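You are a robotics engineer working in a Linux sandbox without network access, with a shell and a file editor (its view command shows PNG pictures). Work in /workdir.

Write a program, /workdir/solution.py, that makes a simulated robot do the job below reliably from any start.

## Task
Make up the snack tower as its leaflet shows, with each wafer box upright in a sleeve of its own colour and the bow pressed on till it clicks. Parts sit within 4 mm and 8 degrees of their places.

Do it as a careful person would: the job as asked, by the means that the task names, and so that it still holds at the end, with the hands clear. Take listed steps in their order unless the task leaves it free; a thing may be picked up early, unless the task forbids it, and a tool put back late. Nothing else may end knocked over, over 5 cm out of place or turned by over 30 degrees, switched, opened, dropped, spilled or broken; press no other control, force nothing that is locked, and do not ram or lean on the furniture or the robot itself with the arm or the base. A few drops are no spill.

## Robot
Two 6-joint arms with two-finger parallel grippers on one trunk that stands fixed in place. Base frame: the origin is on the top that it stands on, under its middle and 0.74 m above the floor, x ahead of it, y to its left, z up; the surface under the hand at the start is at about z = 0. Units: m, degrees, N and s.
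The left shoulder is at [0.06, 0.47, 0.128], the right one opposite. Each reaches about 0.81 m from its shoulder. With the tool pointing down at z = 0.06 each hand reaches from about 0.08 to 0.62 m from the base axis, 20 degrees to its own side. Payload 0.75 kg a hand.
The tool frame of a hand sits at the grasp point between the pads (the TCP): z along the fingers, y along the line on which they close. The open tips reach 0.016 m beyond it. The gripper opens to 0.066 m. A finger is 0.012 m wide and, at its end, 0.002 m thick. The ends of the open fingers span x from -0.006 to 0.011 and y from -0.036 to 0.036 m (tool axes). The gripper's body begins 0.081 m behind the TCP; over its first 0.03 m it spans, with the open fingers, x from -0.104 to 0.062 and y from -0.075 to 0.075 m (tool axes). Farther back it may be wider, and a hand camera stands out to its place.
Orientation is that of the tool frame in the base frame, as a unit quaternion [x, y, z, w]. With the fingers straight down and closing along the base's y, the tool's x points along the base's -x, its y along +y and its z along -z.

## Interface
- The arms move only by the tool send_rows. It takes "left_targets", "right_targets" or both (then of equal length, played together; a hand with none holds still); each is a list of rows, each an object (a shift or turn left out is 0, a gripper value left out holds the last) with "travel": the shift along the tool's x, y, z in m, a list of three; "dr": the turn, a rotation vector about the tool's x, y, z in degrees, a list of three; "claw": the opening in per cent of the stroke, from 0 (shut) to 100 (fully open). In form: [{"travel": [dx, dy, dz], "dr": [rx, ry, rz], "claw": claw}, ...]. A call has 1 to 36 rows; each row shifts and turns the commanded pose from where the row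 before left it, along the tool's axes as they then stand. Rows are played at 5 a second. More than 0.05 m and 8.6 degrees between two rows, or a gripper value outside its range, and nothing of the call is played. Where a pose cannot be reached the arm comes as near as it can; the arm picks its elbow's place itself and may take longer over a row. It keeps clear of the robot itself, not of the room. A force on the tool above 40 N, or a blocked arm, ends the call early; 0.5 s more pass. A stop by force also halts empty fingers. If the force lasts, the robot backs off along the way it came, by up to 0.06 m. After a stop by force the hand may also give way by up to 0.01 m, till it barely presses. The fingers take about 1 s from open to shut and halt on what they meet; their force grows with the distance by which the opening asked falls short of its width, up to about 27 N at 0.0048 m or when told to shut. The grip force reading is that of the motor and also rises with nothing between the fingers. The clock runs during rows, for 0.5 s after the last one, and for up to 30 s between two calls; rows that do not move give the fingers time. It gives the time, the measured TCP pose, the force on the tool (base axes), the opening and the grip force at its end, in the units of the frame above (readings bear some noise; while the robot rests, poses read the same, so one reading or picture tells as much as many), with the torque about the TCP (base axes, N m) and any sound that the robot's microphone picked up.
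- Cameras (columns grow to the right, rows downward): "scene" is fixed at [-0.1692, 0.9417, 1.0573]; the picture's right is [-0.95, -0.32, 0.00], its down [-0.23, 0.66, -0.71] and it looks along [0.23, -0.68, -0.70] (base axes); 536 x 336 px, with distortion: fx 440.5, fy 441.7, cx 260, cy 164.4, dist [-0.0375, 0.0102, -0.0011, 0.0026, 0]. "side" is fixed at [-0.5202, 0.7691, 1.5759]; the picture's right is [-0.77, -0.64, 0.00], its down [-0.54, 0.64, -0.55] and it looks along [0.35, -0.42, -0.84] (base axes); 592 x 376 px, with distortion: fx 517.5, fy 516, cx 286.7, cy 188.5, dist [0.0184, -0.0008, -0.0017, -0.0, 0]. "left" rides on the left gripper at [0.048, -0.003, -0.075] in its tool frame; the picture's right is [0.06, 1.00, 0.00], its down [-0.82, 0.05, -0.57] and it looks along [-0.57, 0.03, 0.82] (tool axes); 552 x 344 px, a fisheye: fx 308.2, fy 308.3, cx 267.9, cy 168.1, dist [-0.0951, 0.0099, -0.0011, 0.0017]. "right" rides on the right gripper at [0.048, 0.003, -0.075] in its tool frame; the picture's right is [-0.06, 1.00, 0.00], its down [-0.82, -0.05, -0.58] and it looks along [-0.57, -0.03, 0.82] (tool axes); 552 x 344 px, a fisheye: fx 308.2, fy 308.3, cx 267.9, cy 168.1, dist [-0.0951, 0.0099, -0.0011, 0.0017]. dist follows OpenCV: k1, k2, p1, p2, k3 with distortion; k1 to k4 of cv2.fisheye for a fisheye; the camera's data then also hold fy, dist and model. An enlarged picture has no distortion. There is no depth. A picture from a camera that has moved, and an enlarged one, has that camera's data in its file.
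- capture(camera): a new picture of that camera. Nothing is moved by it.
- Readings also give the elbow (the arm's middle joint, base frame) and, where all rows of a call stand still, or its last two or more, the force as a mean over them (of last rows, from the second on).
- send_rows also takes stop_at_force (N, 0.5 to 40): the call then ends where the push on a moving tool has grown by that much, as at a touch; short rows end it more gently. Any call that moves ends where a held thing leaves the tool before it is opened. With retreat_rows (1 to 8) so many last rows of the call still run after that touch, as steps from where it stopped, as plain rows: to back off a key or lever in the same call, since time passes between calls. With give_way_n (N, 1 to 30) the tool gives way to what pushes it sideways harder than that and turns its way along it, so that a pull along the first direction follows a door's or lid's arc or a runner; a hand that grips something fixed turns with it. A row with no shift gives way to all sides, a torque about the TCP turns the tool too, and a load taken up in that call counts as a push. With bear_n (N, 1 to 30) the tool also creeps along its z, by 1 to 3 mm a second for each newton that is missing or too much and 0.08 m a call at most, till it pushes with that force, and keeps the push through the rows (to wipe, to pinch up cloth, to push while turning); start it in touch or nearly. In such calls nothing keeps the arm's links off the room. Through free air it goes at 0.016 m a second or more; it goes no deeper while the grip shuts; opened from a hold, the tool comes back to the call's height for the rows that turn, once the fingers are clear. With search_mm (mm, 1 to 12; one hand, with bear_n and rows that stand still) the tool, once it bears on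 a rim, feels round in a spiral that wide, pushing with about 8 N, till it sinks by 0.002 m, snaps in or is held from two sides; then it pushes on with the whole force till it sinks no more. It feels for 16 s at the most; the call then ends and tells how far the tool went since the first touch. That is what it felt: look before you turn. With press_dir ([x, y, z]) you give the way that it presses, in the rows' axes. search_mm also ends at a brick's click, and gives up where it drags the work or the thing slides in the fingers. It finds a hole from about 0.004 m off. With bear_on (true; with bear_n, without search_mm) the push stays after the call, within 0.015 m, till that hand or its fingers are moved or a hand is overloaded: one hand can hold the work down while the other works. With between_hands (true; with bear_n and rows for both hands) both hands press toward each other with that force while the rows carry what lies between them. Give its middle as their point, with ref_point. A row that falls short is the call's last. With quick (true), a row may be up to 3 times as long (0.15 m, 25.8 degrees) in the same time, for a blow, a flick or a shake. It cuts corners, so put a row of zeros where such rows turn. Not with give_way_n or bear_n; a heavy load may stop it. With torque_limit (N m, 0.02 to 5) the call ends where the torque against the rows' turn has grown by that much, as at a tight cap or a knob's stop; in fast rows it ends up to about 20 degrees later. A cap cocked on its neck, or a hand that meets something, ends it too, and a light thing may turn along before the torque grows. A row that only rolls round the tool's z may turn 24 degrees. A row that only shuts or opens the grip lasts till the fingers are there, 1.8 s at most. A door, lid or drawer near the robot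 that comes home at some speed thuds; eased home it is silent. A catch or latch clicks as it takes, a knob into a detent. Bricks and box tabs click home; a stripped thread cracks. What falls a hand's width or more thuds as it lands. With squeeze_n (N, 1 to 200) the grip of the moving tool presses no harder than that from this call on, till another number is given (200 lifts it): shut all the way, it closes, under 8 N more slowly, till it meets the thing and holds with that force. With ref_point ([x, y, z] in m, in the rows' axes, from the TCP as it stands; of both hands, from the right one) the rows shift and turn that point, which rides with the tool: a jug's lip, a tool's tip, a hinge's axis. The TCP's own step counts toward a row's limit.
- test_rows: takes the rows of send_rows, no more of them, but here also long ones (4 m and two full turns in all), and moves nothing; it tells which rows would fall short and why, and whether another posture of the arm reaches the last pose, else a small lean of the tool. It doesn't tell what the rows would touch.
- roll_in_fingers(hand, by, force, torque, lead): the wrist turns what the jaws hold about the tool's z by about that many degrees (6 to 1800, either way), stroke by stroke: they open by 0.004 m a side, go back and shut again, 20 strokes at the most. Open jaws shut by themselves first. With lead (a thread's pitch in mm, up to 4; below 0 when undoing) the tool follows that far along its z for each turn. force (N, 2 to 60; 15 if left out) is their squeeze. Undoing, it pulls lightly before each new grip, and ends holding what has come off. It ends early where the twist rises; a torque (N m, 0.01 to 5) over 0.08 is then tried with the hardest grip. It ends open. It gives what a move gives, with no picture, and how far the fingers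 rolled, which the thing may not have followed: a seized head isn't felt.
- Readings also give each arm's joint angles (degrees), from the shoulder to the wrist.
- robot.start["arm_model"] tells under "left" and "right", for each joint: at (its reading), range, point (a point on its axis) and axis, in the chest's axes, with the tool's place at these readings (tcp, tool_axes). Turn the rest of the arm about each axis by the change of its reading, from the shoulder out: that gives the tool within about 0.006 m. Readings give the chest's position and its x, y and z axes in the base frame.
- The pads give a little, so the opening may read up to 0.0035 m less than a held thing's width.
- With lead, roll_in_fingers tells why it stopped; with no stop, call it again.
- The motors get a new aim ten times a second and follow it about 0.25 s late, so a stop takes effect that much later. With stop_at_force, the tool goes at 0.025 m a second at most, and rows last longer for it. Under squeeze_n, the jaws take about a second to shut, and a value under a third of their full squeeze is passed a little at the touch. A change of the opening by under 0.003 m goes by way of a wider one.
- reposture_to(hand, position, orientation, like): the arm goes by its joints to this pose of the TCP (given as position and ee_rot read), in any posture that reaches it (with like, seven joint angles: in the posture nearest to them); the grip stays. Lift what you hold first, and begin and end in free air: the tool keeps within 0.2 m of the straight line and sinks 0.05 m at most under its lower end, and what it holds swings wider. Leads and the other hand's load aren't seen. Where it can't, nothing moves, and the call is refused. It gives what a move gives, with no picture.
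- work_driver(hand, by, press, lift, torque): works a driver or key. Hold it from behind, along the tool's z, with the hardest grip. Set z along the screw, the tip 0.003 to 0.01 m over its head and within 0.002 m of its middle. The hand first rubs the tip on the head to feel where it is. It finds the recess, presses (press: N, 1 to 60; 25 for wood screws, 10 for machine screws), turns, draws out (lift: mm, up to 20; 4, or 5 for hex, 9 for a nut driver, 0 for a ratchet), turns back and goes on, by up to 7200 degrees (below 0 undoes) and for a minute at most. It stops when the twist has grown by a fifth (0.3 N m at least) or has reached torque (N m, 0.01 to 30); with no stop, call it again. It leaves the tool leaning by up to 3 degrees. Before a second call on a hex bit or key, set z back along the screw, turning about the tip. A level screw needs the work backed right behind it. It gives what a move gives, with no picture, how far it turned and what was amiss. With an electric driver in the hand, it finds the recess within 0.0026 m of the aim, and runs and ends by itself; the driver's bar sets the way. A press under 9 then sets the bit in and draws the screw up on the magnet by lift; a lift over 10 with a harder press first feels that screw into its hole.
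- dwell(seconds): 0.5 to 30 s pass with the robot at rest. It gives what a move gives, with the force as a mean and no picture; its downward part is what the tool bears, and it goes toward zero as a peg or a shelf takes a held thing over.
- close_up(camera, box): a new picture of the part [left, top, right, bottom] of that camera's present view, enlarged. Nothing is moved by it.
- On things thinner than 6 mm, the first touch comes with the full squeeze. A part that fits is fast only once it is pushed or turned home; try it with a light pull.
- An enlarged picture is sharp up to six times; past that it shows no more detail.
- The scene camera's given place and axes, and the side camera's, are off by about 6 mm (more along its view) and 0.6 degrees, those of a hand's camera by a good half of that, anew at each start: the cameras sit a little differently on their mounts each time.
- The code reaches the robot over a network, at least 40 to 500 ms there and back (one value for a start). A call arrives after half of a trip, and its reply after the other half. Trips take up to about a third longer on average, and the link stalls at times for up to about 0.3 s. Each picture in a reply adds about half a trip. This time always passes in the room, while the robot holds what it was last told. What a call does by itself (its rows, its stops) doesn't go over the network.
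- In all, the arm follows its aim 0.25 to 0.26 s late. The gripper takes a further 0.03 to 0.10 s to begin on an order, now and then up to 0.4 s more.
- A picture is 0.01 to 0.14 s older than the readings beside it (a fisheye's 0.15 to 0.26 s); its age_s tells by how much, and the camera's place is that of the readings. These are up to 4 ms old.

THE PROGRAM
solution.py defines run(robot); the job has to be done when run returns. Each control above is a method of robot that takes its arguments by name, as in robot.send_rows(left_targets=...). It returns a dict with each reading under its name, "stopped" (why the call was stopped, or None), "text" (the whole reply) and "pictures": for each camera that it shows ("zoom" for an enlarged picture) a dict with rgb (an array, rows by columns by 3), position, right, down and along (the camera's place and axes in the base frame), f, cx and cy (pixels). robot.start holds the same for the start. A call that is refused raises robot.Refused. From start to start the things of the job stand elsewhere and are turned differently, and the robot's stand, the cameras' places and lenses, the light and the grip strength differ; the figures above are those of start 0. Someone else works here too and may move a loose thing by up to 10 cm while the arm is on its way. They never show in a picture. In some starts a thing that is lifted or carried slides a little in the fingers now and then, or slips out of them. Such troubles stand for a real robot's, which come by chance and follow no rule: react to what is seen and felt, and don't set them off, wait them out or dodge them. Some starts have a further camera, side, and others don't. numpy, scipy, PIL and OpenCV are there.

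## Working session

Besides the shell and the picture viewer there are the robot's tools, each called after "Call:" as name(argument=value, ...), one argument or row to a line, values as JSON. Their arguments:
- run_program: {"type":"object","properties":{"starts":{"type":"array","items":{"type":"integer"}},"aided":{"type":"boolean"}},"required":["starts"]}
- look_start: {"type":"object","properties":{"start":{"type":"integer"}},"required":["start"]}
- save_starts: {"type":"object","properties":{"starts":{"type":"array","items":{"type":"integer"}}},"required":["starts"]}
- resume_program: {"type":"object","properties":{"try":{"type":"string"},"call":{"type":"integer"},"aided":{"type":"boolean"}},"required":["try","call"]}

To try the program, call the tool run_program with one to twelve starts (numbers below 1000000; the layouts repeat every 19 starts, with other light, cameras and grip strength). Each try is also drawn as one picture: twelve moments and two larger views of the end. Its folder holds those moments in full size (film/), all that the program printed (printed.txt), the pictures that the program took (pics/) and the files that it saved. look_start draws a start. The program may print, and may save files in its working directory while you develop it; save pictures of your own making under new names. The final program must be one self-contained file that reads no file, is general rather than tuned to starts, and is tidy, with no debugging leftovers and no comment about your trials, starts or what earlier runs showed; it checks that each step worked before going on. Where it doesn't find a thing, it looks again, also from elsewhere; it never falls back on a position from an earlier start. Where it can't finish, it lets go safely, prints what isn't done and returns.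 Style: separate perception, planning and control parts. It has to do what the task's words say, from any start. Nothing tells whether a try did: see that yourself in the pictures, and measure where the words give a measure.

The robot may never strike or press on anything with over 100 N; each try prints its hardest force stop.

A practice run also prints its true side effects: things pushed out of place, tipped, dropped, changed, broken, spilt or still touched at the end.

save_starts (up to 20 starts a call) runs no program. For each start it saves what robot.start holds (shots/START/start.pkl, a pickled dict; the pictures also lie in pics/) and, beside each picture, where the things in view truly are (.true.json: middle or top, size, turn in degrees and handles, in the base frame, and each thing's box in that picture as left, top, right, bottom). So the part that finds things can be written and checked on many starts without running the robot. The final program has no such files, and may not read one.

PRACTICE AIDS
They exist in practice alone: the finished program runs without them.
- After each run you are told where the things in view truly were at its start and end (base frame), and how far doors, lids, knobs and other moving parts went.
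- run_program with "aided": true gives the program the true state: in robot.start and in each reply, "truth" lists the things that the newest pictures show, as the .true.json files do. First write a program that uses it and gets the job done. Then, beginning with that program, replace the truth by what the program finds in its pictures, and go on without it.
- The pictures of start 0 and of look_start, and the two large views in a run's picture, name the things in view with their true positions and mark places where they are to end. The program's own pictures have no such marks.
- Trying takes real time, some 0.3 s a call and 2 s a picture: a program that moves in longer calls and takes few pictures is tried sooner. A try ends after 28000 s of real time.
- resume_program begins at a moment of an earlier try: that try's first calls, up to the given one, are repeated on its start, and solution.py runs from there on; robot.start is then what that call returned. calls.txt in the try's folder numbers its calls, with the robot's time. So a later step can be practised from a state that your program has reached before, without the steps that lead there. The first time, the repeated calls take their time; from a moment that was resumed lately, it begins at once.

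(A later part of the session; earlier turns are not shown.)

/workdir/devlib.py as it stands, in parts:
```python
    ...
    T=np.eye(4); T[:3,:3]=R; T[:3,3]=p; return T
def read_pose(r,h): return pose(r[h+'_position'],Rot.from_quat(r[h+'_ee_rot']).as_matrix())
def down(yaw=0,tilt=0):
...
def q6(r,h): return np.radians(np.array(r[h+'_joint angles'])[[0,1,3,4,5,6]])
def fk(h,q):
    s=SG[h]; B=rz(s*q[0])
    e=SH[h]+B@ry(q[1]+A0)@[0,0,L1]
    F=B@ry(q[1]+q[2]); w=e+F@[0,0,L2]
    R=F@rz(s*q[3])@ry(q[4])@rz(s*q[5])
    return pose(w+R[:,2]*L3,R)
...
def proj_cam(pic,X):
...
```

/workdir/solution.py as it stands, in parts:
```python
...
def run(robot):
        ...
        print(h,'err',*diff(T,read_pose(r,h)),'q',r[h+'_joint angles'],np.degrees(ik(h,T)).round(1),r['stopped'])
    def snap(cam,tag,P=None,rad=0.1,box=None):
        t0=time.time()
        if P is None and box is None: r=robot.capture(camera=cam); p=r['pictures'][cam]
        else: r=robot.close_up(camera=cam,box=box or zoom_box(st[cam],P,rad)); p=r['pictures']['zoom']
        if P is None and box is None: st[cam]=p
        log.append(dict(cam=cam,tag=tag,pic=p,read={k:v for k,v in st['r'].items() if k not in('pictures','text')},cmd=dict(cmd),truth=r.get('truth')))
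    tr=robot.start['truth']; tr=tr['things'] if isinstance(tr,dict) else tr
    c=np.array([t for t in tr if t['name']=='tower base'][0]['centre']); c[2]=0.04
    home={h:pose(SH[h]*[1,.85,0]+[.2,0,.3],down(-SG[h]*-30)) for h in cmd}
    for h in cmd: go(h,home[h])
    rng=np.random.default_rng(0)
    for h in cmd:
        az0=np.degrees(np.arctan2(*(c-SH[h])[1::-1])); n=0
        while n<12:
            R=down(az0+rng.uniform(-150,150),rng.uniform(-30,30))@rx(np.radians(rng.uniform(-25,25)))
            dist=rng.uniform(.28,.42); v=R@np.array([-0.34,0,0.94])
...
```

View /workdir/v/m.png

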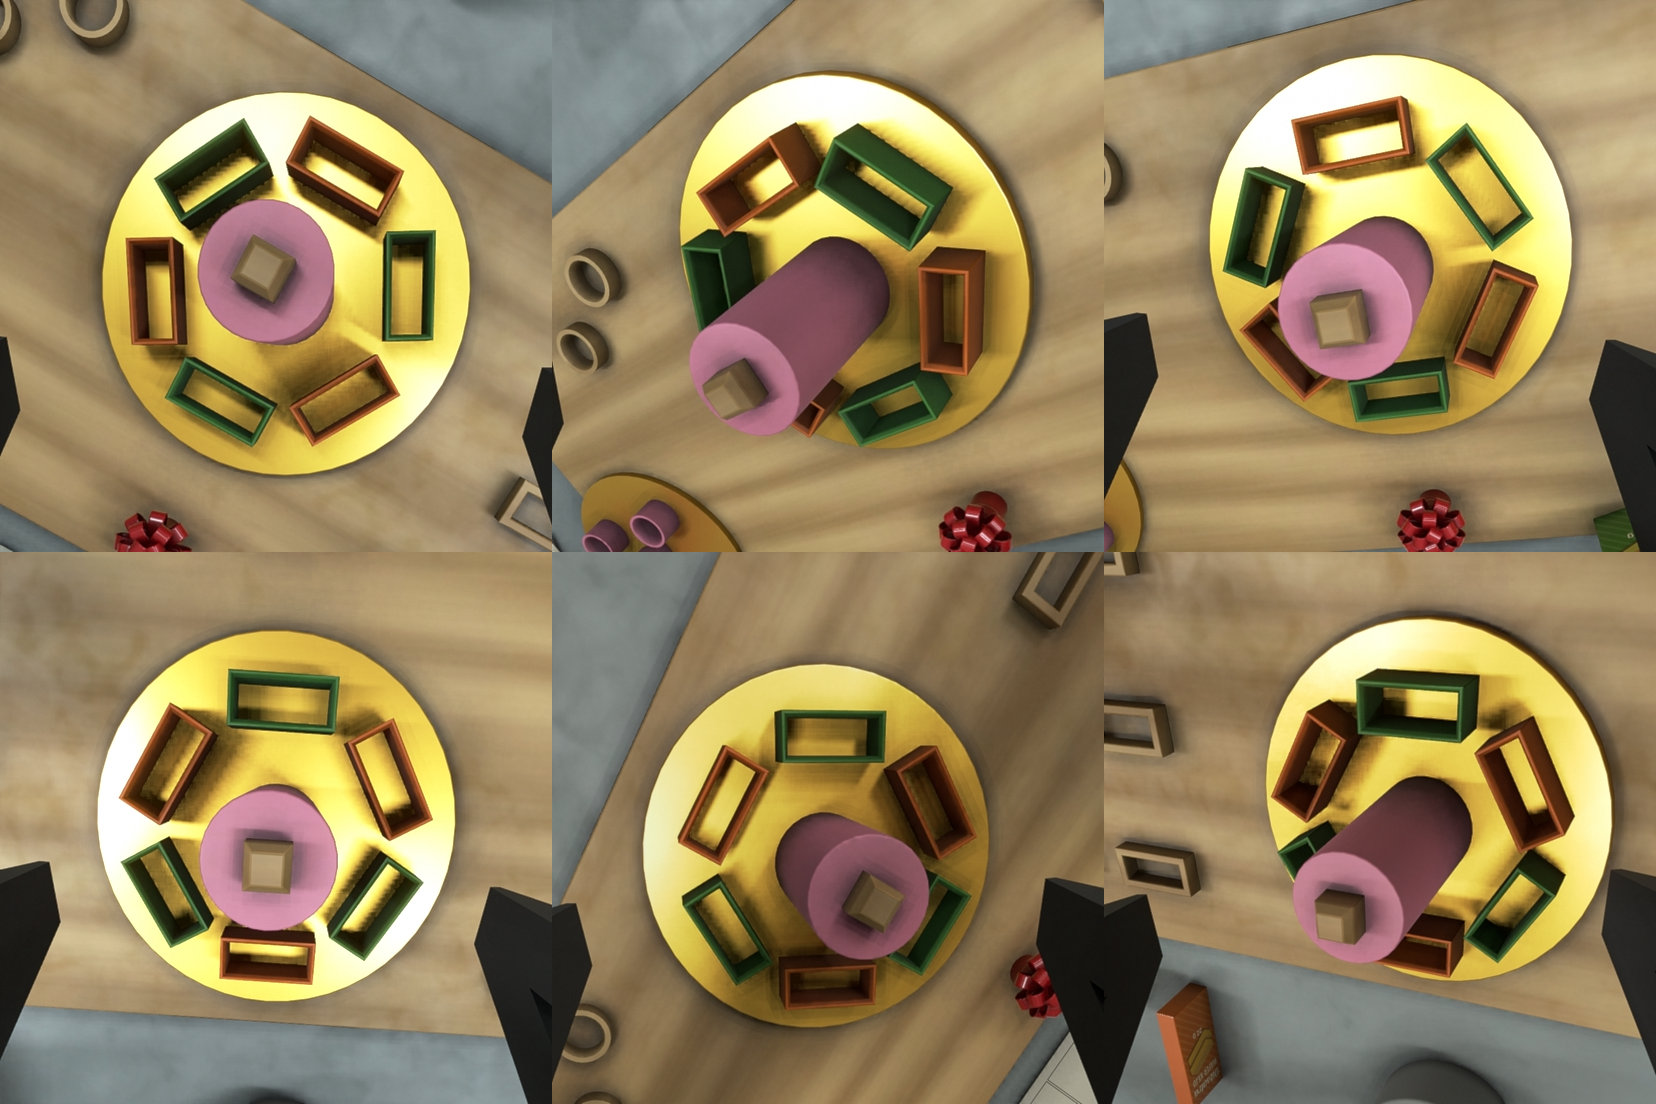

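View /workdir/v/m2.png

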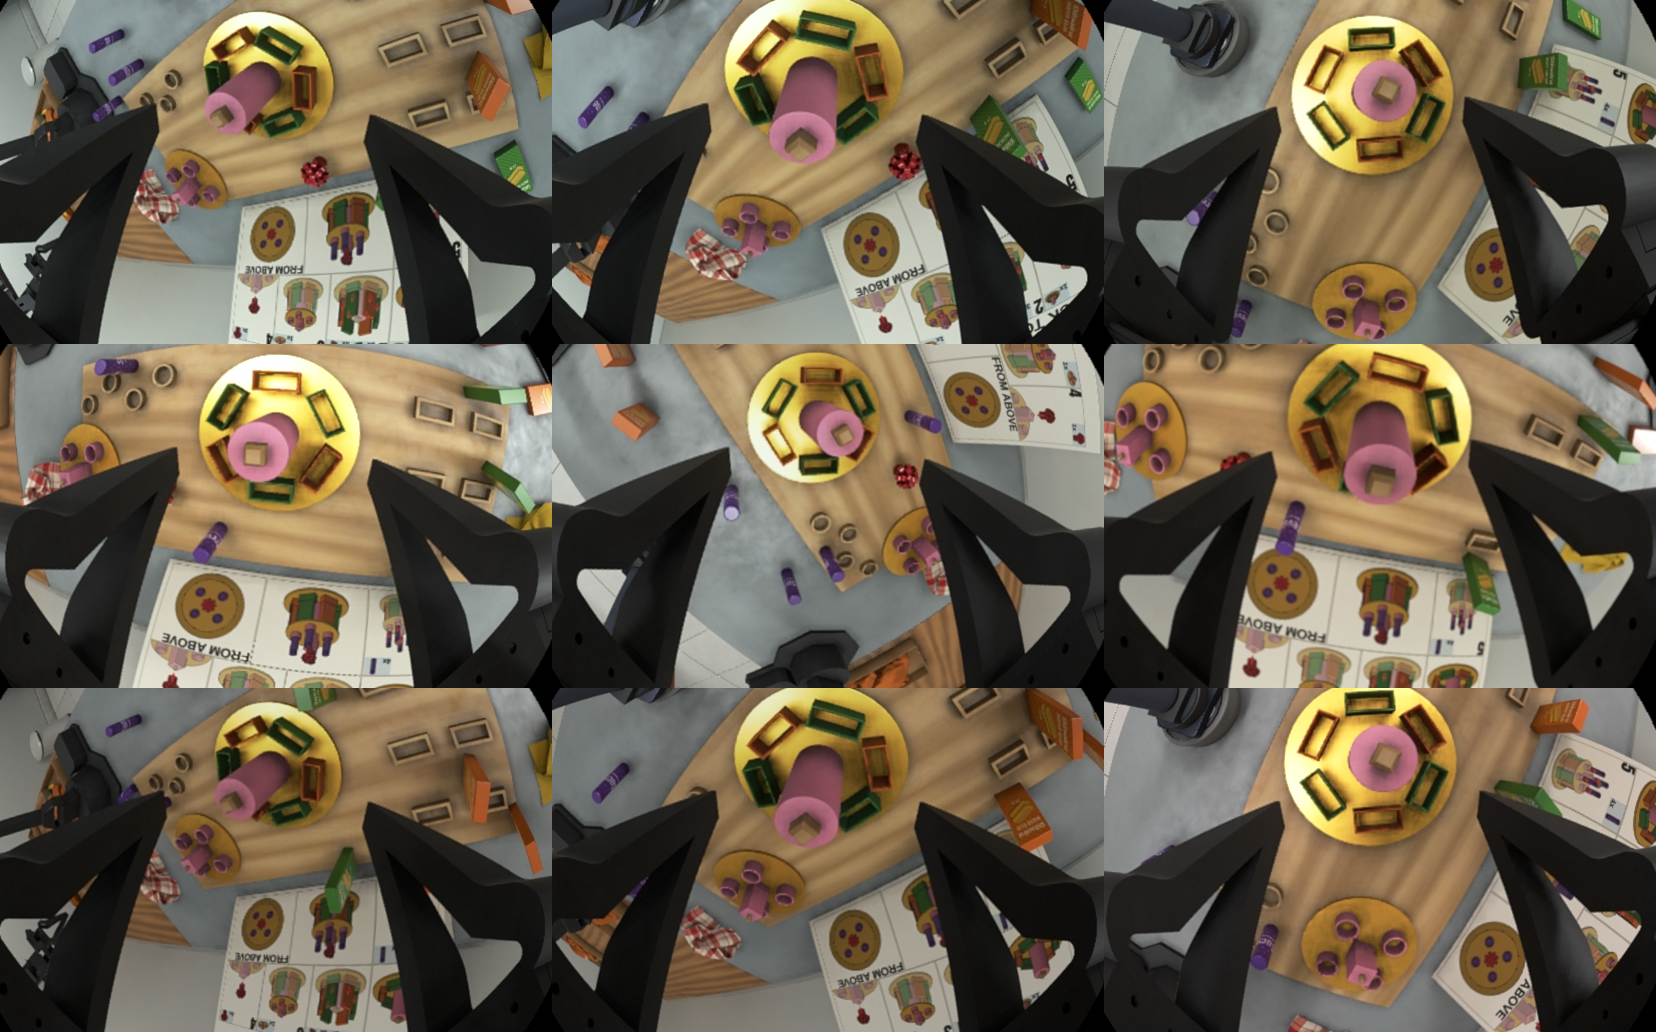

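```bash
cd /workdir; mkdir -p src; cat > src/a_geometry.py <<'E'
import itertools
from dataclasses import dataclass, field

import cv2
import numpy as np
from scipy.optimize import least_squares
from scipy.spatial.transform import Rotation

# ======================================================================
# Geometry helpers
# ======================================================================

DEG = np.pi / 180
UP = np.array([0.0, 0.0, 1.0])


def rot_x(a):
    c, s = np.cos(a), np.sin(a)
    return np.array([[1, 0, 0], [0, c, -s], [0, s, c]])


def rot_y(a):
    c, s = np.cos(a), np.sin(a)
    return np.array([[c, 0, s], [0, 1, 0], [-s, 0, c]])


def rot_z(a):
    c, s = np.cos(a), np.sin(a)
    return np.array([[c, -s, 0], [s, c, 0], [0, 0, 1]])


def rot_exp(vector):
    return cv2.Rodrigues(np.array(vector, float))[0]


def rot_log(R):
    return Rotation.from_matrix(R).as_rotvec()


def pose(p=(0, 0, 0), R=None):
    T = np.eye(4)
    T[:3, 3] = p
    if R is not None:
        T[:3, :3] = R
    return T


def inverse(T):
    return pose(-T[:3, :3].T @ T[:3, 3], T[:3, :3].T)


def apply(T, points):
    return np.asarray(points) @ T[:3, :3].T + T[:3, 3]


def nudged(T, step):
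    """T shifted by step[:3] and turned about its own origin by step[3:], in the outer axes."""
    return pose(T[:3, 3] + step[:3], rot_exp(step[3:]) @ T[:3, :3])


def shifted(T, shift):
    return pose(T[:3, 3] + shift, T[:3, :3])


def step_between(A, B):
    return np.r_[B[:3, 3] - A[:3, 3], rot_log(B[:3, :3] @ A[:3, :3].T)]


def unit(v):
    v = np.asarray(v, float)
    return v / (np.linalg.norm(v, axis=-1, keepdims=True) + 1e-12)


def norm(v):
    return float(np.linalg.norm(v))


def heading(v):
    return float(np.arctan2(v[1], v[0]))


def wrapped(angle, period=2 * np.pi):
    return (angle + period / 2) % period - period / 2
E
cat > eng.py <<'E'
exec(open('/workdir/src/a_geometry.py').read())
GREEN,ORANGE,PURPLE,RED,PINK,GOLD,WOOD,BLACK,ANY=range(9)
class Solid:
    def __init__(s,colour,centre,half,round_=False,wall=0.0,yaw=0.0):
        s.colour,s.half,s.round,s.wall=colour,np.array(half,float),round_,wall; s.frame=pose(centre,rot_z(yaw)); s.inv=inverse(s.frame)
    def span(s,o,d,inset):
        h=s.half-inset
        if s.round:
            a=d[:,0]**2+d[:,1]**2+1e-12; b=d[:,:2]@o[:2]; disc=b*b-a*(o[0]**2+o[1]**2-h[0]**2); root=np.sqrt(np.abs(disc))*np.sign(disc)
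            return (-b-root)/a,(-b+root)/a
        mid=-o[:2]/d[:,:2]; w=h[:2]/np.abs(d[:,:2])
        return (mid-w).max(1),(mid+w).min(1)
    def hit(s,o,d):
        o=apply(s.inv,o); d=d@s.frame[:3,:3]+1e-12
        a,b=s.span(o,d,0); mid=-o[2]/d[:,2]; w=s.half[2]/np.abs(d[:,2]); a=np.maximum(a,mid-w); b=np.minimum(b,mid+w)
        if s.wall:
            c,e=s.span(o,d,s.wall); a=np.where((c<a)&(a<e),e,a)
        return np.where((a<b)&(a>0),a,np.inf)
    def edges(s,eye,n=1.0,step=0.004):
        P=[];D=[]; hx,hy,hz=s.half
        def line(a,b,k):
            t=(np.arange(k)+.5)/k; a=np.array(a,float);b=np.array(b,float); P.append(a+np.outer(t,b-a)); D.append(np.tile(unit(b-a),(k,1)))
        cnt=lambda L:max(2,int(L/step))
        if s.round:
            o=apply(s.inv,eye)
            for r,z in [(hx,hz),(hx,-hz)]+([(hx-s.wall,hz)] if s.wall else []):
                a=np.linspace(0,2*np.pi,getattr(s,'n',24),endpoint=False); P.append(np.c_[r*np.cos(a),r*np.sin(a),0*a+z]); D.append(np.c_[-np.sin(a),np.cos(a),0*a])
            for sg in(-1,1):
                a=heading(o)+sg*np.arccos(min(.9,hx/np.hypot(o[0],o[1]))); line([hx*np.cos(a),hx*np.sin(a),-hz],[hx*np.cos(a),hx*np.sin(a),hz],getattr(s,'m',6))
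        else:
            c=[(1,1),(-1,1),(-1,-1),(1,-1),(1,1)]
            for (a,b),(e,f) in zip(c,c[1:]):
                k=getattr(s,'k',(8,4,4))
                for i,z in [(0,hz),(0,-hz)]+([(s.wall,hz)] if s.wall else []): line([a*(hx-i),b*(hy-i),z],[e*(hx-i),f*(hy-i),z],k[0] if a!=e else k[1])
                line([a*hx,b*hy,-hz],[a*hx,b*hy,hz],k[2])
        return apply(s.frame,np.vstack(P)),np.vstack(D)@s.frame[:3,:3].T
def cast(solids,o,d):
    t=np.array([s.hit(o,d) for s in solids]); i=t.argmin(0); t=t.min(0)
    return t,np.where(np.isfinite(t),np.array([s.colour for s in solids])[i],ANY)
def cam_pose(p):
    R=np.array([p['right'],p['down'],p['along']]).T; u,_,v=np.linalg.svd(R); return pose(p['position'],u@v)
E
cat > calib_tower.py <<'E'
from eng import *
from devlib import proj_cam,read_pose,q6
import pickle,sys
names=['disc_h','R','sl_w','sl_t','sl_h','wall','post_r','post_top','peg','peg_h']
g0=np.array([.006,.064,.054,.025,.024,.002,.026,.113,.019,.009])
def tower(g):
    dh,R,w,t,h,wall,pr,pt,pg,ph=g
    S=[Solid(GOLD,[0,0,dh/2],[.098,.098,dh/2],True),Solid(PINK,[0,0,(dh+pt)/2],[pr,pr,(pt-dh)/2],True),Solid(WOOD,[0,0,pt+ph/2],[pg/2,pg/2,ph/2])]
    S[0].n=60;S[0].m=1;S[1].n=40;S[1].m=16;S[2].k=(4,4,2)
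    for i in range(6):
        a=i*np.pi/3; S.append(Solid([GREEN,ORANGE][i%2],[R*np.cos(a),R*np.sin(a),dh+h/2],[w/2,t/2,h/2],wall=wall,yaw=a+np.pi/2))
    return S
def samples(S,eye):
    E=[s.edges(eye) for s in S]; return np.vstack([e[0] for e in E]),np.vstack([e[1] for e in E])
def measure(pic,X,S,rng_):
    eye=inverse(X)[:3,3]; P,D=samples(S,eye); d=P-eye; L=np.linalg.norm(d,axis=1); t,_=cast(S,eye,d/L[:,None]); vis=t>L-.0006
    u=proj_cam(pic,apply(X,P)); u2=proj_cam(pic,apply(X,P+D*1e-3)); n=unit((u2-u)[:,::-1]*[1,-1])
    H,W=pic['rgb'].shape[:2]; vis&=(u>rng_+2).all(1)&(u[:,0]<W-rng_-2)&(u[:,1]<H-rng_-2)
    s=np.arange(-rng_-1,rng_+1.01,.5); im=pic['_im']
    q=(u[:,None]+s[None,:,None]*n[:,None]).astype(np.float32); pr=cv2.remap(im,q[...,0],q[...,1],cv2.INTER_LINEAR)
    g=np.linalg.norm(pr[:,2:]-pr[:,:-2],axis=2); ss=s[1:-1]
    pk=(g[:,1:-1]>=g[:,:-2])&(g[:,1:-1]>g[:,2:]); sc=np.sqrt(np.minimum(g[:,1:-1],40))*pk*np.exp(-.5*(ss[1:-1]/(rng_*.5))**2); i=sc.argmax(1)+1; r=np.arange(len(i))
    off=ss[i]+.25*(g[r,i-1]-g[r,i+1])/(g[r,i-1]-2*g[r,i]+g[r,i+1]-1e-6); vis&=(g[r,i]>4)&(sc.max(1)>0)
    return vis,u+off[:,None]*n,n
def resid(pic,X,S,m):
    P,_=samples(S,inverse(X)[:3,3]); vis,u,n=m
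    return ((proj_cam(pic,apply(X,P[vis]))-u[vis])*n[vis]).sum(1)
def fit(pic,X,S,ranges):
    for rg in ranges:
        m=measure(pic,X,S,rg); P,_=samples(S,inverse(X)[:3,3]); vis,u,n=m
        f=lambda x:((proj_cam(pic,apply(nudged(X,x*1e-2),P[vis]))-u[vis])*n[vis]).sum(1)
        r=least_squares(f,np.zeros(6),loss='cauchy',f_scale=max(.4,rg/6),max_nfev=15); X=nudged(X,r.x*1e-2)
    return X,(np.abs(r.fun)<1).mean()
def draw(pic,X,S,sc=1):
    im=cv2.resize(np.ascontiguousarray(pic['rgb'][:,:,::-1]),None,fx=sc,fy=sc,interpolation=cv2.INTER_CUBIC); eye=inverse(X)[:3,3]; P,D=samples(S,eye); d=P-eye; L=np.linalg.norm(d,axis=1); t,_=cast(S,eye,d/L[:,None]); vis=t>L-.0006
    for a,b in zip(proj_cam(pic,apply(X,(P-D*6e-4)[vis])),proj_cam(pic,apply(X,(P+D*6e-4)[vis]))): cv2.line(im,tuple((((a+.5)*sc-.5)*16).astype(int)),tuple((((b+.5)*sc-.5)*16).astype(int)),(255,255,0),1,cv2.LINE_AA,4)
    return im
def init(pic,X,S):
    hsv=cv2.cvtColor(pic['rgb'],cv2.COLOR_RGB2HSV_FULL).astype(float); h=hsv[...,0]*360/256; s=hsv[...,1]/255
    M={PINK:(h>300)&(h<352)&(s>.2),GREEN:(h>80)&(h<170)&(s>.3),ORANGE:(h>8)&(h<28)&(s>.62)}
    yy,xx=np.mgrid[0:pic['rgb'].shape[0]:4,0:pic['rgb'].shape[1]:4]; d=unit(np.c_[(xx.ravel()-pic['cx'])/pic['f'],(yy.ravel()-pic['cy'])/pic['f'],np.ones(xx.size)])
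    best=None
    for a in np.radians([-6,-3,0,3,6,54,57,60,63,66]):
        Y=X@pose(R=rot_z(a)); I=inverse(Y); _,c=cast(S,I[:3,3],d@I[:3,:3].T); c=c.reshape(xx.shape); tot=0
        for k,m in M.items():
            tot=tot+cv2.matchTemplate(np.pad(m[::4,::4].astype(np.float32),30),(c==k).astype(np.float32),cv2.TM_CCORR)
        j=np.unravel_index(tot.argmax(),tot.shape)
        if best is None or tot.max()>best[0]: best=tot.max(),Y,(np.array(j[::-1])-30)*4
    _,Y,sh=best; c=Y[:3,3]; c2=c+np.r_[sh/pic['f']*c[2],0]; ax=np.cross(unit(c),unit(c2))
    return pose(R=rot_exp(ax))@Y
if __name__=='__main__':
    data=[]
    S=tower(g0)
    for s in (0,8,14):
        for e in pickle.load(open(f'runs/005_start{s}/log.pkl','rb')):
            if e['tag']!='tower': continue
            t=[t for t in e['truth'] if t['name']=='tower base'][0]; W=pose([*t['centre'][:2],.009],rot_z(t['yaw']*DEG)); pic=e['pic']
            pic['_im']=cv2.GaussianBlur(pic['rgb'].astype(np.float32),(0,0),.7)
            X=init(pic,inverse(cam_pose(pic))@W,S); X,qq=fit(pic,X,S,[14,10,7,5,3]); data.append(dict(s=s,e=e,W=W,X=X,q=qq))
    print(np.round([d['q'] for d in data],2))
    g=g0.copy()
    for it in range(6):
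        S=tower(g); A=0;b=0
        for d in data:
            pic=d['e']['pic']; d['X'],d['q']=fit(pic,d['X'],S,[4,2.5] if it<3 else [2]); m=measure(pic,d['X'],S,3 if it<3 else 2); r=resid(pic,d['X'],S,m)
            J=np.array([(resid(pic,d['X'],tower(g+1e-5*v),m)-r)/1e-5 for v in np.eye(len(g))]+[(resid(pic,nudged(d['X'],1e-5*v),S,m)-r)/1e-5 for v in np.eye(6)]).T
            w=1/(1+(r/.6)**2); Hh=J.T@(J*w[:,None]); gg=J.T@(w*r); n=len(g); K=Hh[:n,n:]@np.linalg.inv(Hh[n:,n:]); A=A+Hh[:n,:n]-K@Hh[n:,:n]; b=b+gg[:n]-K@gg[n:]
        g=g-1.5*np.linalg.solve(A,b); print(dict(zip(names,(g*1000).round(2).tolist())),np.mean([d['q'] for d in data]))
    pickle.dump([dict(s=d['s'],cam=d['e']['cam'],read=d['e']['read'],cmd=d['e']['cmd'],C=cam_pose(d['e']['pic']),W=d['W'],X=d['X'],q=d['q']) for d in data],open('tower_fits.pkl','wb'))
    cv2.imwrite('v/m.png',np.hstack([draw(data[i]['e']['pic'],data[i]['X'],tower(g),2)[100:1000,150:1050] for i in (1,13)]))
E
time python3 calib_tower.py
```

```text
[0.53 0.59 0.54 0.58 0.51 0.53 0.51 0.5  0.5  0.57 0.54 0.62 0.51 0.54
 0.52 0.56 0.5  0.48 0.46 0.51 0.51 0.53 0.51 0.48 0.55 0.53 0.54 0.5
 0.54 0.55 0.55 0.57 0.57 0.5  0.48 0.54 0.51 0.49 0.55 0.52 0.54 0.52
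 0.52 0.5  0.48 0.45 0.53 0.55 0.54 0.55 0.54 0.53 0.58 0.53 0.54 0.43
 0.54 0.57 0.49 0.6  0.51 0.48 0.53 0.61 0.59 0.49 0.54 0.45 0.5  0.54
 0.52 0.47]
{'disc_h': 6.4, 'R': 64.06, 'sl_w': 54.04, 'sl_t': 25.01, 'sl_h': 23.75, 'wall': 1.99, 'post_r': 26.32, 'post_top': 112.75, 'peg': 19.1, 'peg_h': 9.0} 0.5577068892109053
{'disc_h': 7.11, 'R': 64.16, 'sl_w': 54.09, 'sl_t': 25.03, 'sl_h': 23.32, 'wall': 1.98, 'post_r': 26.59, 'post_top': 112.47, 'peg': 19.24, 'peg_h': 9.05} 0.5974117470555877
{'disc_h': 8.07, 'R': 64.24, 'sl_w': 54.17, 'sl_t': 25.06, 'sl_h': 22.83, 'wall': 1.98, 'post_r': 26.8, 'post_top': 112.33, 'peg': 19.34, 'peg_h': 9.14} 0.6401793958066441
{'disc_h': 8.69, 'R': 64.3, 'sl_w': 54.21, 'sl_t': 25.05, 'sl_h': 22.55, 'wall': 1.97, 'post_r': 26.9, 'post_top': 112.17, 'peg': 19.4, 'peg_h': 9.28} 0.7015611206343849
{'disc_h': 8.95, 'R': 64.33, 'sl_w': 54.22, 'sl_t': 25.03, 'sl_h': 22.41, 'wall': 1.95, 'post_r': 26.95, 'post_top': 111.96, 'peg': 19.45, 'peg_h': 9.38} 0.7103972854485227
{'disc_h': 9.13, 'R': 64.35, 'sl_w': 54.22, 'sl_t': 25.0, 'sl_h': 22.33, 'wall': 1.93, 'post_r': 26.97, 'post_top': 111.84, 'peg': 19.48, 'peg_h': 9.41} 0.7122067151878251
real	2m34.712s
user	2m32.583s
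sys	0m1.652s
```

View /workdir/v/m.png

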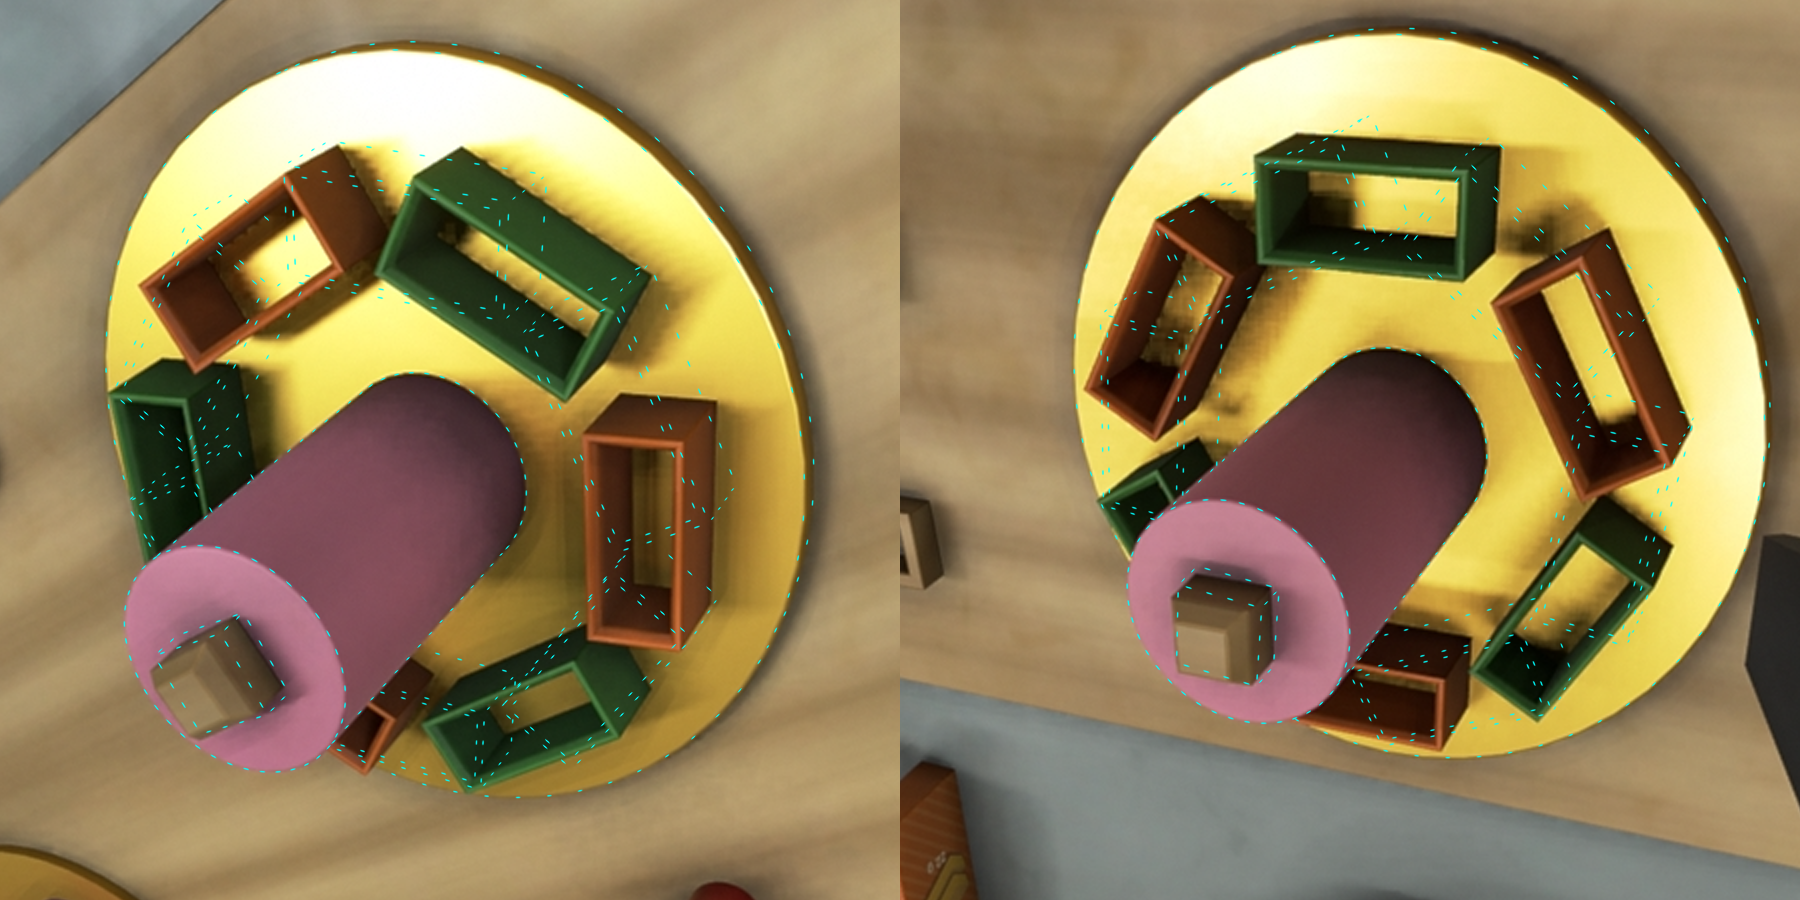

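```bash
cd /workdir; export OMP_NUM_THREADS=1 OPENBLAS_NUM_THREADS=1; sed -i 's/a=i\*np.pi\/3; S.append/a=i*np.pi\/3+np.pi\/6; S.append/; s/g0=np.array(.*/g0=np.array([.008,.064,.054,.025,.022,.002,.027,.112,.0195,.010])/; s/for it in range(6):/for it in range(5):/' calib_tower.py; time python3 calib_tower.py; python3 - <<'E'
from eng import *
from devlib import read_pose,q6
import pickle
D=pickle.load(open('tower_fits.pkl','rb'))
for d in D:
    X=d['X']; Ct=d['W']@inverse(X); yaw=np.degrees(rot_log(Ct[:3,:3]@d['C'][:3,:3].T))[2]
    T=read_pose(d['read'],d['cam']); M=inverse(d['C'])@T
    e=step_between(T,Ct@M); 
    if d['s']!=8: print(d['s'],d['cam'],'%.2f'%d['q'],(e[:3]*1000).round(1),np.degrees(e[3:]).round(1),'tool',np.degrees(T[:3,:3].T@e[3:]).round(1),np.degrees(q6(d['read'],d['cam'])).round())
E
```

```text
[0.66 0.55 0.66 0.62 0.53 0.54 0.67 0.55 0.55 0.65 0.67 0.66 0.69 0.56
 0.59 0.54 0.57 0.55 0.6  0.56 0.53 0.61 0.57 0.58 0.54 0.63 0.56 0.57
 0.68 0.42 0.56 0.66 0.56 0.65 0.49 0.58 0.63 0.49 0.57 0.62 0.58 0.6
 0.52 0.59 0.57 0.52 0.6  0.51 0.6  0.51 0.63 0.57 0.52 0.53 0.68 0.55
 0.57 0.58 0.7  0.68 0.67 0.52 0.59 0.5  0.57 0.52 0.68 0.53 0.56 0.65
 0.54 0.47]
{'disc_h': 7.35, 'R': 63.95, 'sl_w': 53.59, 'sl_t': 24.65, 'sl_h': 22.55, 'wall': 1.87, 'post_r': 26.97, 'post_top': 111.09, 'peg': 19.46, 'peg_h': 10.3} 0.6271988558018976
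{'disc_h': 6.93, 'R': 63.94, 'sl_w': 53.26, 'sl_t': 24.36, 'sl_h': 22.94, 'wall': 1.76, 'post_r': 26.97, 'post_top': 110.29, 'peg': 19.46, 'peg_h': 10.6} 0.6515165385490119
{'disc_h': 6.76, 'R': 63.97, 'sl_w': 52.98, 'sl_t': 24.12, 'sl_h': 23.19, 'wall': 1.67, 'post_r': 26.98, 'post_top': 109.69, 'peg': 19.5, 'peg_h': 10.78} 0.6618019866526184
{'disc_h': 6.74, 'R': 64.02, 'sl_w': 52.83, 'sl_t': 24.0, 'sl_h': 23.25, 'wall': 1.63, 'post_r': 26.99, 'post_top': 109.32, 'peg': 19.54, 'peg_h': 10.87} 0.7107405821218397
{'disc_h': 6.73, 'R': 64.07, 'sl_w': 52.69, 'sl_t': 23.88, 'sl_h': 23.32, 'wall': 1.58, 'post_r': 27.01, 'post_top': 109.06, 'peg': 19.57, 'peg_h': 10.93} 0.7175232342636243
0 left 0.78 [ 22.3 -47.9  -4.5] [  0.1  -0.8 -60. ] tool [-24.2   4.1  54.8] [ 54.  26.  36.  27. 115.  92.]
0 left 0.68 [167.7 -73.3  -6.9] [ -0.2  -0.8 -59.6] tool [ 6.  23.5 54.4] [ 49. -17.  96.  22.  90.  15.]
0 left 0.75 [49.8 -8.7 -7.9] [ -0.5  -0.8 -59.6] tool [-8.8  8.4 58.3] [ 65.  16.  59.  13. 103.  54.]
0 left 0.75 [-9.2 -3.9 -4.8] [ -0.5  -0.8 -60.3] tool [-14.6   2.7  58.5] [  75.   31.   37.  -15.  110. -110.]
0 left 0.77 [105.2  -2.4  -7. ] [ -0.5  -0.7 -60.4] tool [ 9.7  2.6 59.6] [74. -2. 89. -1. 83. 24.]
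0 left 0.74 [171.1 -27.9  -4.3] [ -0.5  -0.7 -61.1] tool [ 17.  -20.7  54.9] [ 81. -23. 113. -16.  69. -11.]
0 left 0.78 [88.2 -8.7 -5.5] [ -0.5  -0.4 -59.6] tool [-11.7 -15.6  56.4] [ 81.   7.  58. -19. 108. -58.]
0 left 0.73 [ 100.4 -189.2  -12.9] [ -0.8   0.6 -60.7] tool [23.7  6.6 55.5] [ 33.   6.  76.  24.  99. -75.]
0 left 0.71 [ 142.  -129.2  -11.9] [ -1.3   0.3 -60.5] tool [16.5 14.3 56.5] [ 41.  -6.  87.  21.  96. -35.]
0 left 0.75 [-9.5 15.7 -6. ] [ -0.3  -0.6 -60.4] tool [-14.5   7.2  58.2] [  78.   26.   54.  -15.   96. -132.]
0 left 0.75 [95.  27.1 -7.6] [ -0.3  -0.9 -59.7] tool [-6.1 21.1 55.5] [ 76.  -7.  95.   2.  69. 102.]
0 left 0.76 [ 41.5 -60.8  -8.1] [ -0.5  -0.7 -60. ] tool [-6.5 16.5 57.3] [ 56.  19.  64.  17. 102.   6.]
0 right 0.79 [26.  66.5 10.5] [  1.8   0.5 -60.2] tool [-10.  -10.4  58.4] [ 79.  23.  38.  -2. 104. 134.]
0 right 0.69 [-135.8  -38.1    9.6] [  2.3  -1.1 -60.8] tool [ 4.7 22.1 56.5] [  50.   15.   58.   15.   93. -131.]
0 right 0.66 [-117.7   42.5    7.4] [  1.1  -0.9 -59.9] tool [12.7  9.8 57.7] [ 60.   1.  84.   5.  82. -63.]
0 right 0.61 [-23.3  25.2   9.2] [  2.2   0.6 -60. ] tool [-21.3  -4.2  56. ] [ 66.  12.  66.  13.  84. 127.]
0 right 0.64 [-1.8 13.8  9.3] [  2.4  -0.1 -60.7] tool [-16.5   1.2  58.5] [  76.   24.   44.  -11.   98. -146.]
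0 right 0.76 [-110.4  -20.8    8.6] [  2.1  -1.4 -60.3] tool [13.7 14.9 56.9] [  53.   14.   74.   15.   82. -107.]
0 right 0.71 [ 4.5 77.   8.2] [  1.5   0.1 -59.4] tool [ 4.5  1.1 59.2] [80. 20. 59. -6. 98. 49.]
0 right 0.73 [-175.7  -22.9    9.3] [  2.   -1.5 -60.3] tool [ 7.4 25.1 54.3] [  44.    7.   68.   19.   90. -127.]
0 right 0.68 [-73.   75.5   8.9] [  1.6  -0.8 -60. ] tool [ 5.1 -5.6 59.5] [ 69.   9.  64.   3. 102.   5.]
0 right 0.72 [-69.1  -8.8   8.9] [  2.2  -1.  -59.8] tool [ 6.2  4.4 59.3] [ 63.  22.  56.   3.  97. -84.]
0 right 0.69 [-12.6  93.3   5.3] [  1.7   0.4 -59.6] tool [-0.2 18.9 56.5] [ 86.  14.  75. -20.  89.  -4.]
0 right 0.67 [-216.3   92.2    5.8] [  0.5  -1.4 -61.1] tool [ 30.4 -16.6  50.3] [ 33. -17. 109.  32.  80. -50.]
14 left 0.72 [ 17.7 -50.    2. ] [ -0.    1.3 -57.1] tool [-23.8   6.   51.5] [ 54.  27.  35.  28. 116.  92.]
14 left 0.64 [161.9 -72.2   1.1] [  0.9   1.6 -57.5] tool [ 6.4 25.1 51.3] [ 49. -18.  96.  22.  90.  14.]
14 left 0.76 [46.9 -8.3  1.8] [ -0.4   1.4 -56.8] tool [-7.7 10.3 55.3] [ 64.  16.  59.  13. 104.  54.]
14 left 0.64 [-11.   -3.5   0.8] [ -1.    1.7 -56.5] tool [-14.1  -0.4  54.8] [  75.   31.   36.  -14.  110. -110.]
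14 left 0.78 [100.9   1.8   1.8] [ -0.6   2.1 -57.3] tool [11.8  4.3 56. ] [74. -2. 90. -1. 82. 24.]
14 left 0.73 [168.6 -21.    2.8] [ -0.5   2.9 -58. ] tool [ 20.  -19.9  50.7] [ 82. -24. 114. -16.  69. -11.]
14 left 0.76 [87.2 -4.2  1.8] [ -1.1   2.1 -57.1] tool [ -9.6 -16.8  53.7] [ 81.   8.  57. -19. 109. -59.]
14 left 0.70 [ 101.  -183.1   -6.1] [ -0.6   2.5 -57. ] tool [24.3  5.4 51.3] [ 33.   6.  76.  24. 100. -75.]
14 left 0.72 [ 141.  -129.8   -3.4] [ -0.8   2.6 -58.1] tool [18.1 14.8 53.2] [ 40.  -6.  86.  22.  96. -35.]
14 left 0.62 [-12.7  17.6   1.2] [ -1.    1.8 -57.1] tool [-15.3   4.8  54.8] [  78.   26.   54.  -15.   96. -132.]
14 left 0.77 [90.5 29.5  2.6] [ -0.3   2.4 -58. ] tool [-7.4 23.5 52.5] [ 76.  -7.  95.   2.  69. 102.]
14 left 0.78 [ 38.7 -58.4   1.2] [ -0.2   1.2 -57.9] tool [-4.7 17.3 55. ] [ 56.  18.  64.  18. 102.   6.]
14 right 0.76 [25.6 52.5 -1.4] [ -1.4  -0.5 -60.2] tool [ -7.9 -13.   58.3] [ 79.  25.  37.  -2. 104. 134.]
14 right 0.67 [-127.3  -37.6   -3.2] [ -2.7  -0.5 -60.7] tool [-0.3 19.7 57.5] [  50.   17.   57.   14.   94. -130.]
14 right 0.68 [-112.9   28.4   -1.2] [ -2.4  -0.3 -59.7] tool [ 8.7 11.8 57.9] [ 60.   2.  83.   4.  82. -62.]
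14 right 0.59 [-24.5  19.6  -4. ] [ -1.4   0.5 -60.2] tool [-18.6  -7.1  56.8] [ 66.  14.  66.  12.  85. 127.]
14 right 0.64 [3.2 6.9 0.2] [ -1.5  -1.1 -59.2] tool [-18.8  -1.7  56.2] [  76.   26.   43.  -12.   98. -146.]
14 right 0.71 [-107.4  -25.9   -5.3] [ -1.6  -0.3 -60.4] tool [ 9.3 13.8 58.1] [  54.   15.   73.   13.   83. -106.]
14 right 0.76 [ 5.5 63.8  0.5] [ -2.   -0.5 -60. ] tool [ 7.3  3.8 59.5] [80. 22. 59. -6. 98. 49.]
14 right 0.66 [-171.2  -24.8   -1.9] [ -2.2   0.3 -60.9] tool [ 3.1 23.  56.4] [  44.    7.   68.   18.   90. -127.]
14 right 0.77 [-68.4  61.2  -0.3] [ -2.4  -0.2 -60.4] tool [ 5.3 -1.1 60.2] [ 69.  10.  64.   3. 102.   5.]
14 right 0.74 [-63.8 -17.5  -0.5] [ -2.3  -0.5 -61. ] tool [ 1.3  6.1 60.7] [ 63.  23.  56.   2.  97. -84.]
14 right 0.68 [-5.9 77.3  1. ] [ -2.   -0.4 -60.4] tool [-1.4 22.8 55.9] [ 86.  16.  75. -20.  89.  -4.]
14 right 0.68 [-213.7   79.8   -8.1] [ -2.    1.8 -58.8] tool [ 26.  -13.2  51.1] [ 34. -16. 108.  31.  80. -49.]
real	2m42.208s
user	2m37.352s
sys	0m1.361s
```

View /workdir/v/m.png

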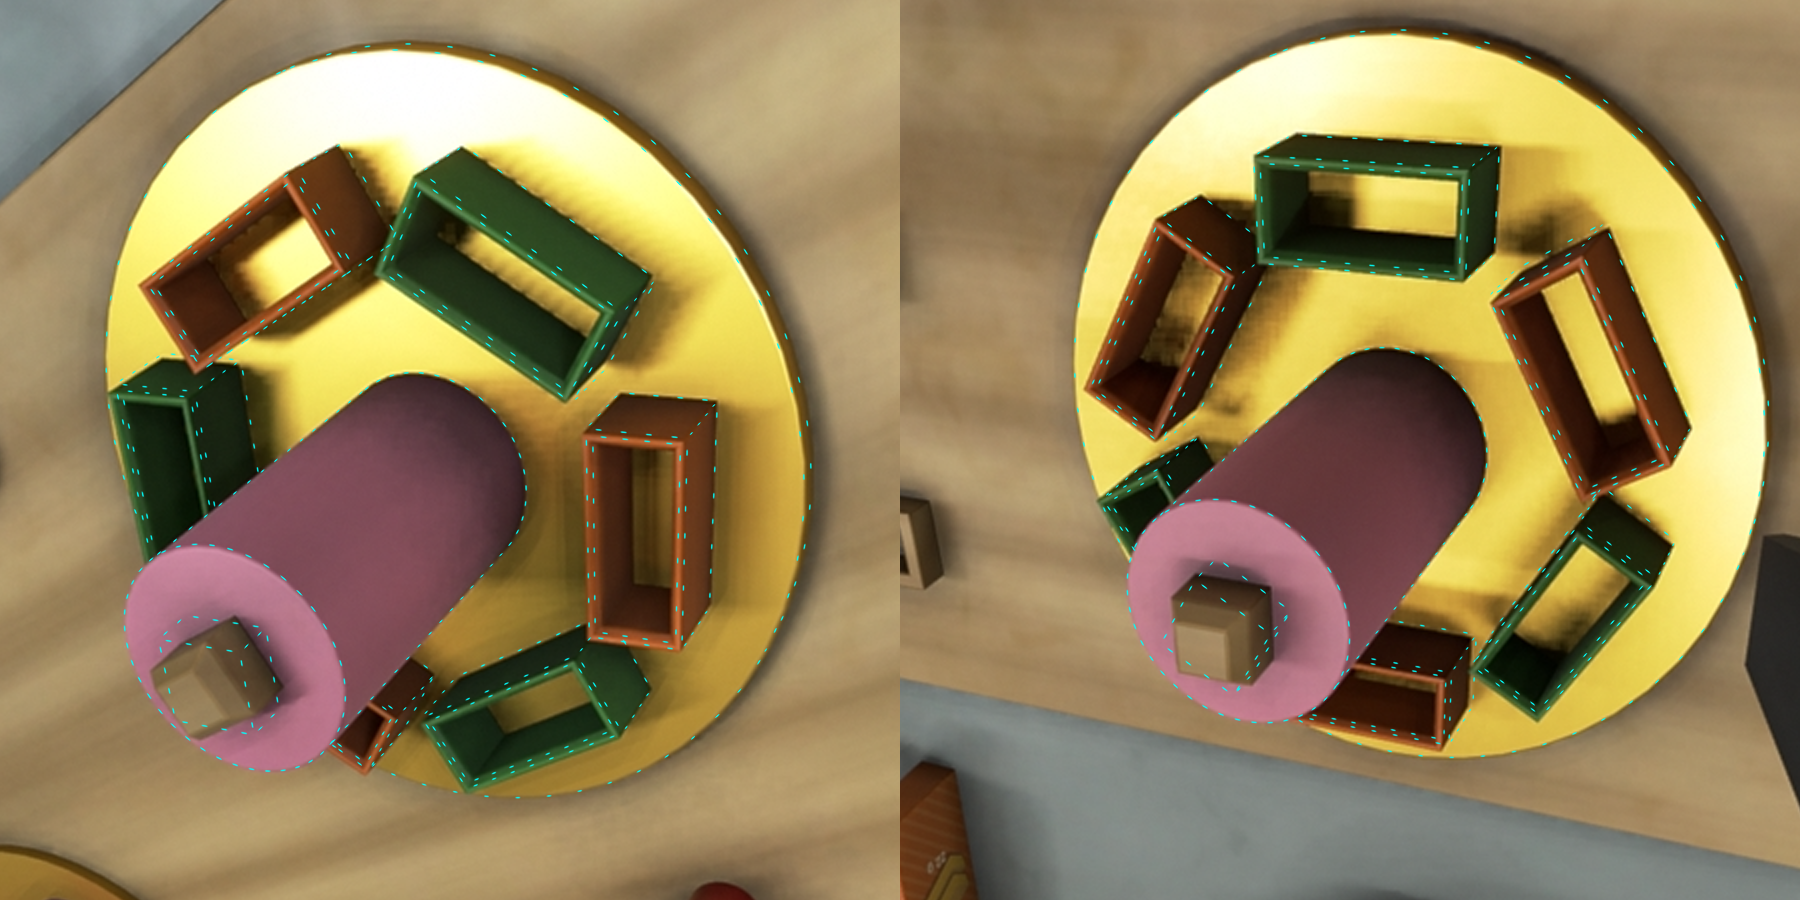

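```bash
cd /workdir; export OMP_NUM_THREADS=1 OPENBLAS_NUM_THREADS=1; cat > errm.py <<'E'
from eng import *
from devlib import read_pose,q6,fk
import pickle
D=pickle.load(open('tower_fits.pkl','rb'))
for s in (0,8,14):
  for h in('left','right'):
    dd=[d for d in D if d['s']==s and d['cam']==h]
    Ct=[d['W']@pose(R=rot_z(60*DEG))@inverse(d['X']) for d in dd]; Ts=[read_pose(d['read'],h) for d in dd]; M=[inverse(T)@d['C'] for T,d in zip(Ts,dd)]; Q=[q6(d['read'],h) for d in dd]
    E=np.array([step_between(d['C']@inverse(m),c@inverse(m)) for d,c,m in zip(dd,Ct,M)])*np.r_[[1e3]*3,[1/DEG]*3]
    def res(x):
        r=[]
        for d,c,T,m,q in zip(dd,Ct,Ts,M,Q):
            Tn=fk(h,q+x[:6]*DEG)@inverse(fk(h,q))@T; Cn=Tn@m@pose(x[6:9]*1e-3,rot_exp(x[9:12]*DEG))
            Wc=pose(d['W'][:3,3]); c2=Wc@pose([*x[12:14]*1e-3,0],rot_z(x[14]*DEG))@inverse(Wc)@c
            P=d['W'][:3,3]+[0,0,.04]; e=step_between(pose(P),Cn@inverse(c2)@pose(P)); r.append(e*np.r_[[1e3]*3,[2/DEG]*3])
        return np.r_[np.ravel(r),x[:6]/3,x[6:9]/2,x[9:12]/.3,x[12:14]/.3,x[14]/.3]
    r=least_squares(res,np.zeros(15)); R=r.fun[:72].reshape(12,6)/[1,1,1,2,2,2]
    print(s,h,'raw mean',E.mean(0).round(1),'sd',E.std(0).round(1)); print('    dq',r.x[:6].round(2),'cam',r.x[6:12].round(1),'rms',np.sqrt((R**2).mean(0)).round(2))
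E
python3 errm.py; cat > cols.py <<'E'
from calib_tower import *
import matplotlib
E
python3 -c "import matplotlib; print(matplotlib.__version__)"; python3 -c "import sklearn"; python3 -c "import numba"; pip list 2>/dev/null | head -40; which gcc
```

```text
0 left raw mean [ 3.  -1.2 -7.3 -0.1 -0.7 -0.2] sd [2.3 1.7 2.6 0.5 0.3 0.5]
    dq [ 0.08 -0.27  0.66 -0.64 -0.64 -0.24] cam [ 1.9 -1.3  5.7 -0.3  0.  -0. ] rms [0.37 0.51 1.15 0.49 0.25 0.43]
0 right raw mean [-2.9  0.5  8.4  1.7  0.4 -0.2] sd [2.1 1.8 1.5 0.5 0.7 0.5]
    dq [ 0.04 -0.86  1.05  1.11 -1.62  0.31] cam [ 1.2  3.6 -5.5  0.  -0.3 -0.2] rms [0.96 0.95 1.1  0.27 0.29 0.51]
8 left raw mean [-0.8 -1.   2.7 -1.6  2.1  1.8] sd [2.  2.5 2.1 0.5 0.3 0.7]
    dq [-0.95 -0.61  0.97  2.38 -0.83  1.4 ] cam [-1.4  1.1 -1.2  0.2 -0.2 -0.2] rms [0.72 0.89 1.3  0.37 0.11 0.51]
8 right raw mean [ 0.7 -2.5  1.1  0.4  2.1 -2.4] sd [1.8 2.4 1.4 0.2 0.4 0.5]
    dq [-0.79 -0.52  0.82  1.5   0.1   2.09] cam [-0.2  2.6  0.3  0.3  0.1  0.1] rms [0.3  0.59 0.9  0.26 0.15 0.55]
14 left raw mean [-0.9 -2.   0.7 -1.3  1.4  2.6] sd [1.7 2.5 2.5 0.6 0.4 0.5]
    dq [ 0.29 -0.36 -0.05  0.67 -0.47  3.29] cam [ 1.2 -0.5  2.2 -0.1 -0.3 -0.3] rms [0.33 0.58 1.26 0.66 0.41 0.54]
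14 right raw mean [ 3.4 -1.5 -2.  -1.6 -1.1 -0.2] sd [3.3 2.1 2.6 0.5 0.6 0.6]
    dq [ 0.47 -0.01  0.26 -1.92  0.44  0.59] cam [-2.9  1.   0.8  0.4 -0.1 -0. ] rms [0.29 0.44 1.39 0.3  0.43 0.57]Traceback (most recent call last):
  File "<string>", line 1, in <module>
    import matplotlib; print(matplotlib.__version__)
    ^^^^^^^^^^^^^^^^^
ModuleNotFoundError: No module named 'matplotlib'
Traceback (most recent call last):
  File "<string>", line 1, in <module>
    import sklearn
ModuleNotFoundError: No module named 'sklearn'
Traceback (most recent call last):
  File "<string>", line 1, in <module>
    import numba
ModuleNotFoundError: No module named 'numba'
which: no gcc in (/usr/local/sbin:/usr/local/bin:/usr/sbin:/usr/bin:/sbin:/bin)
```

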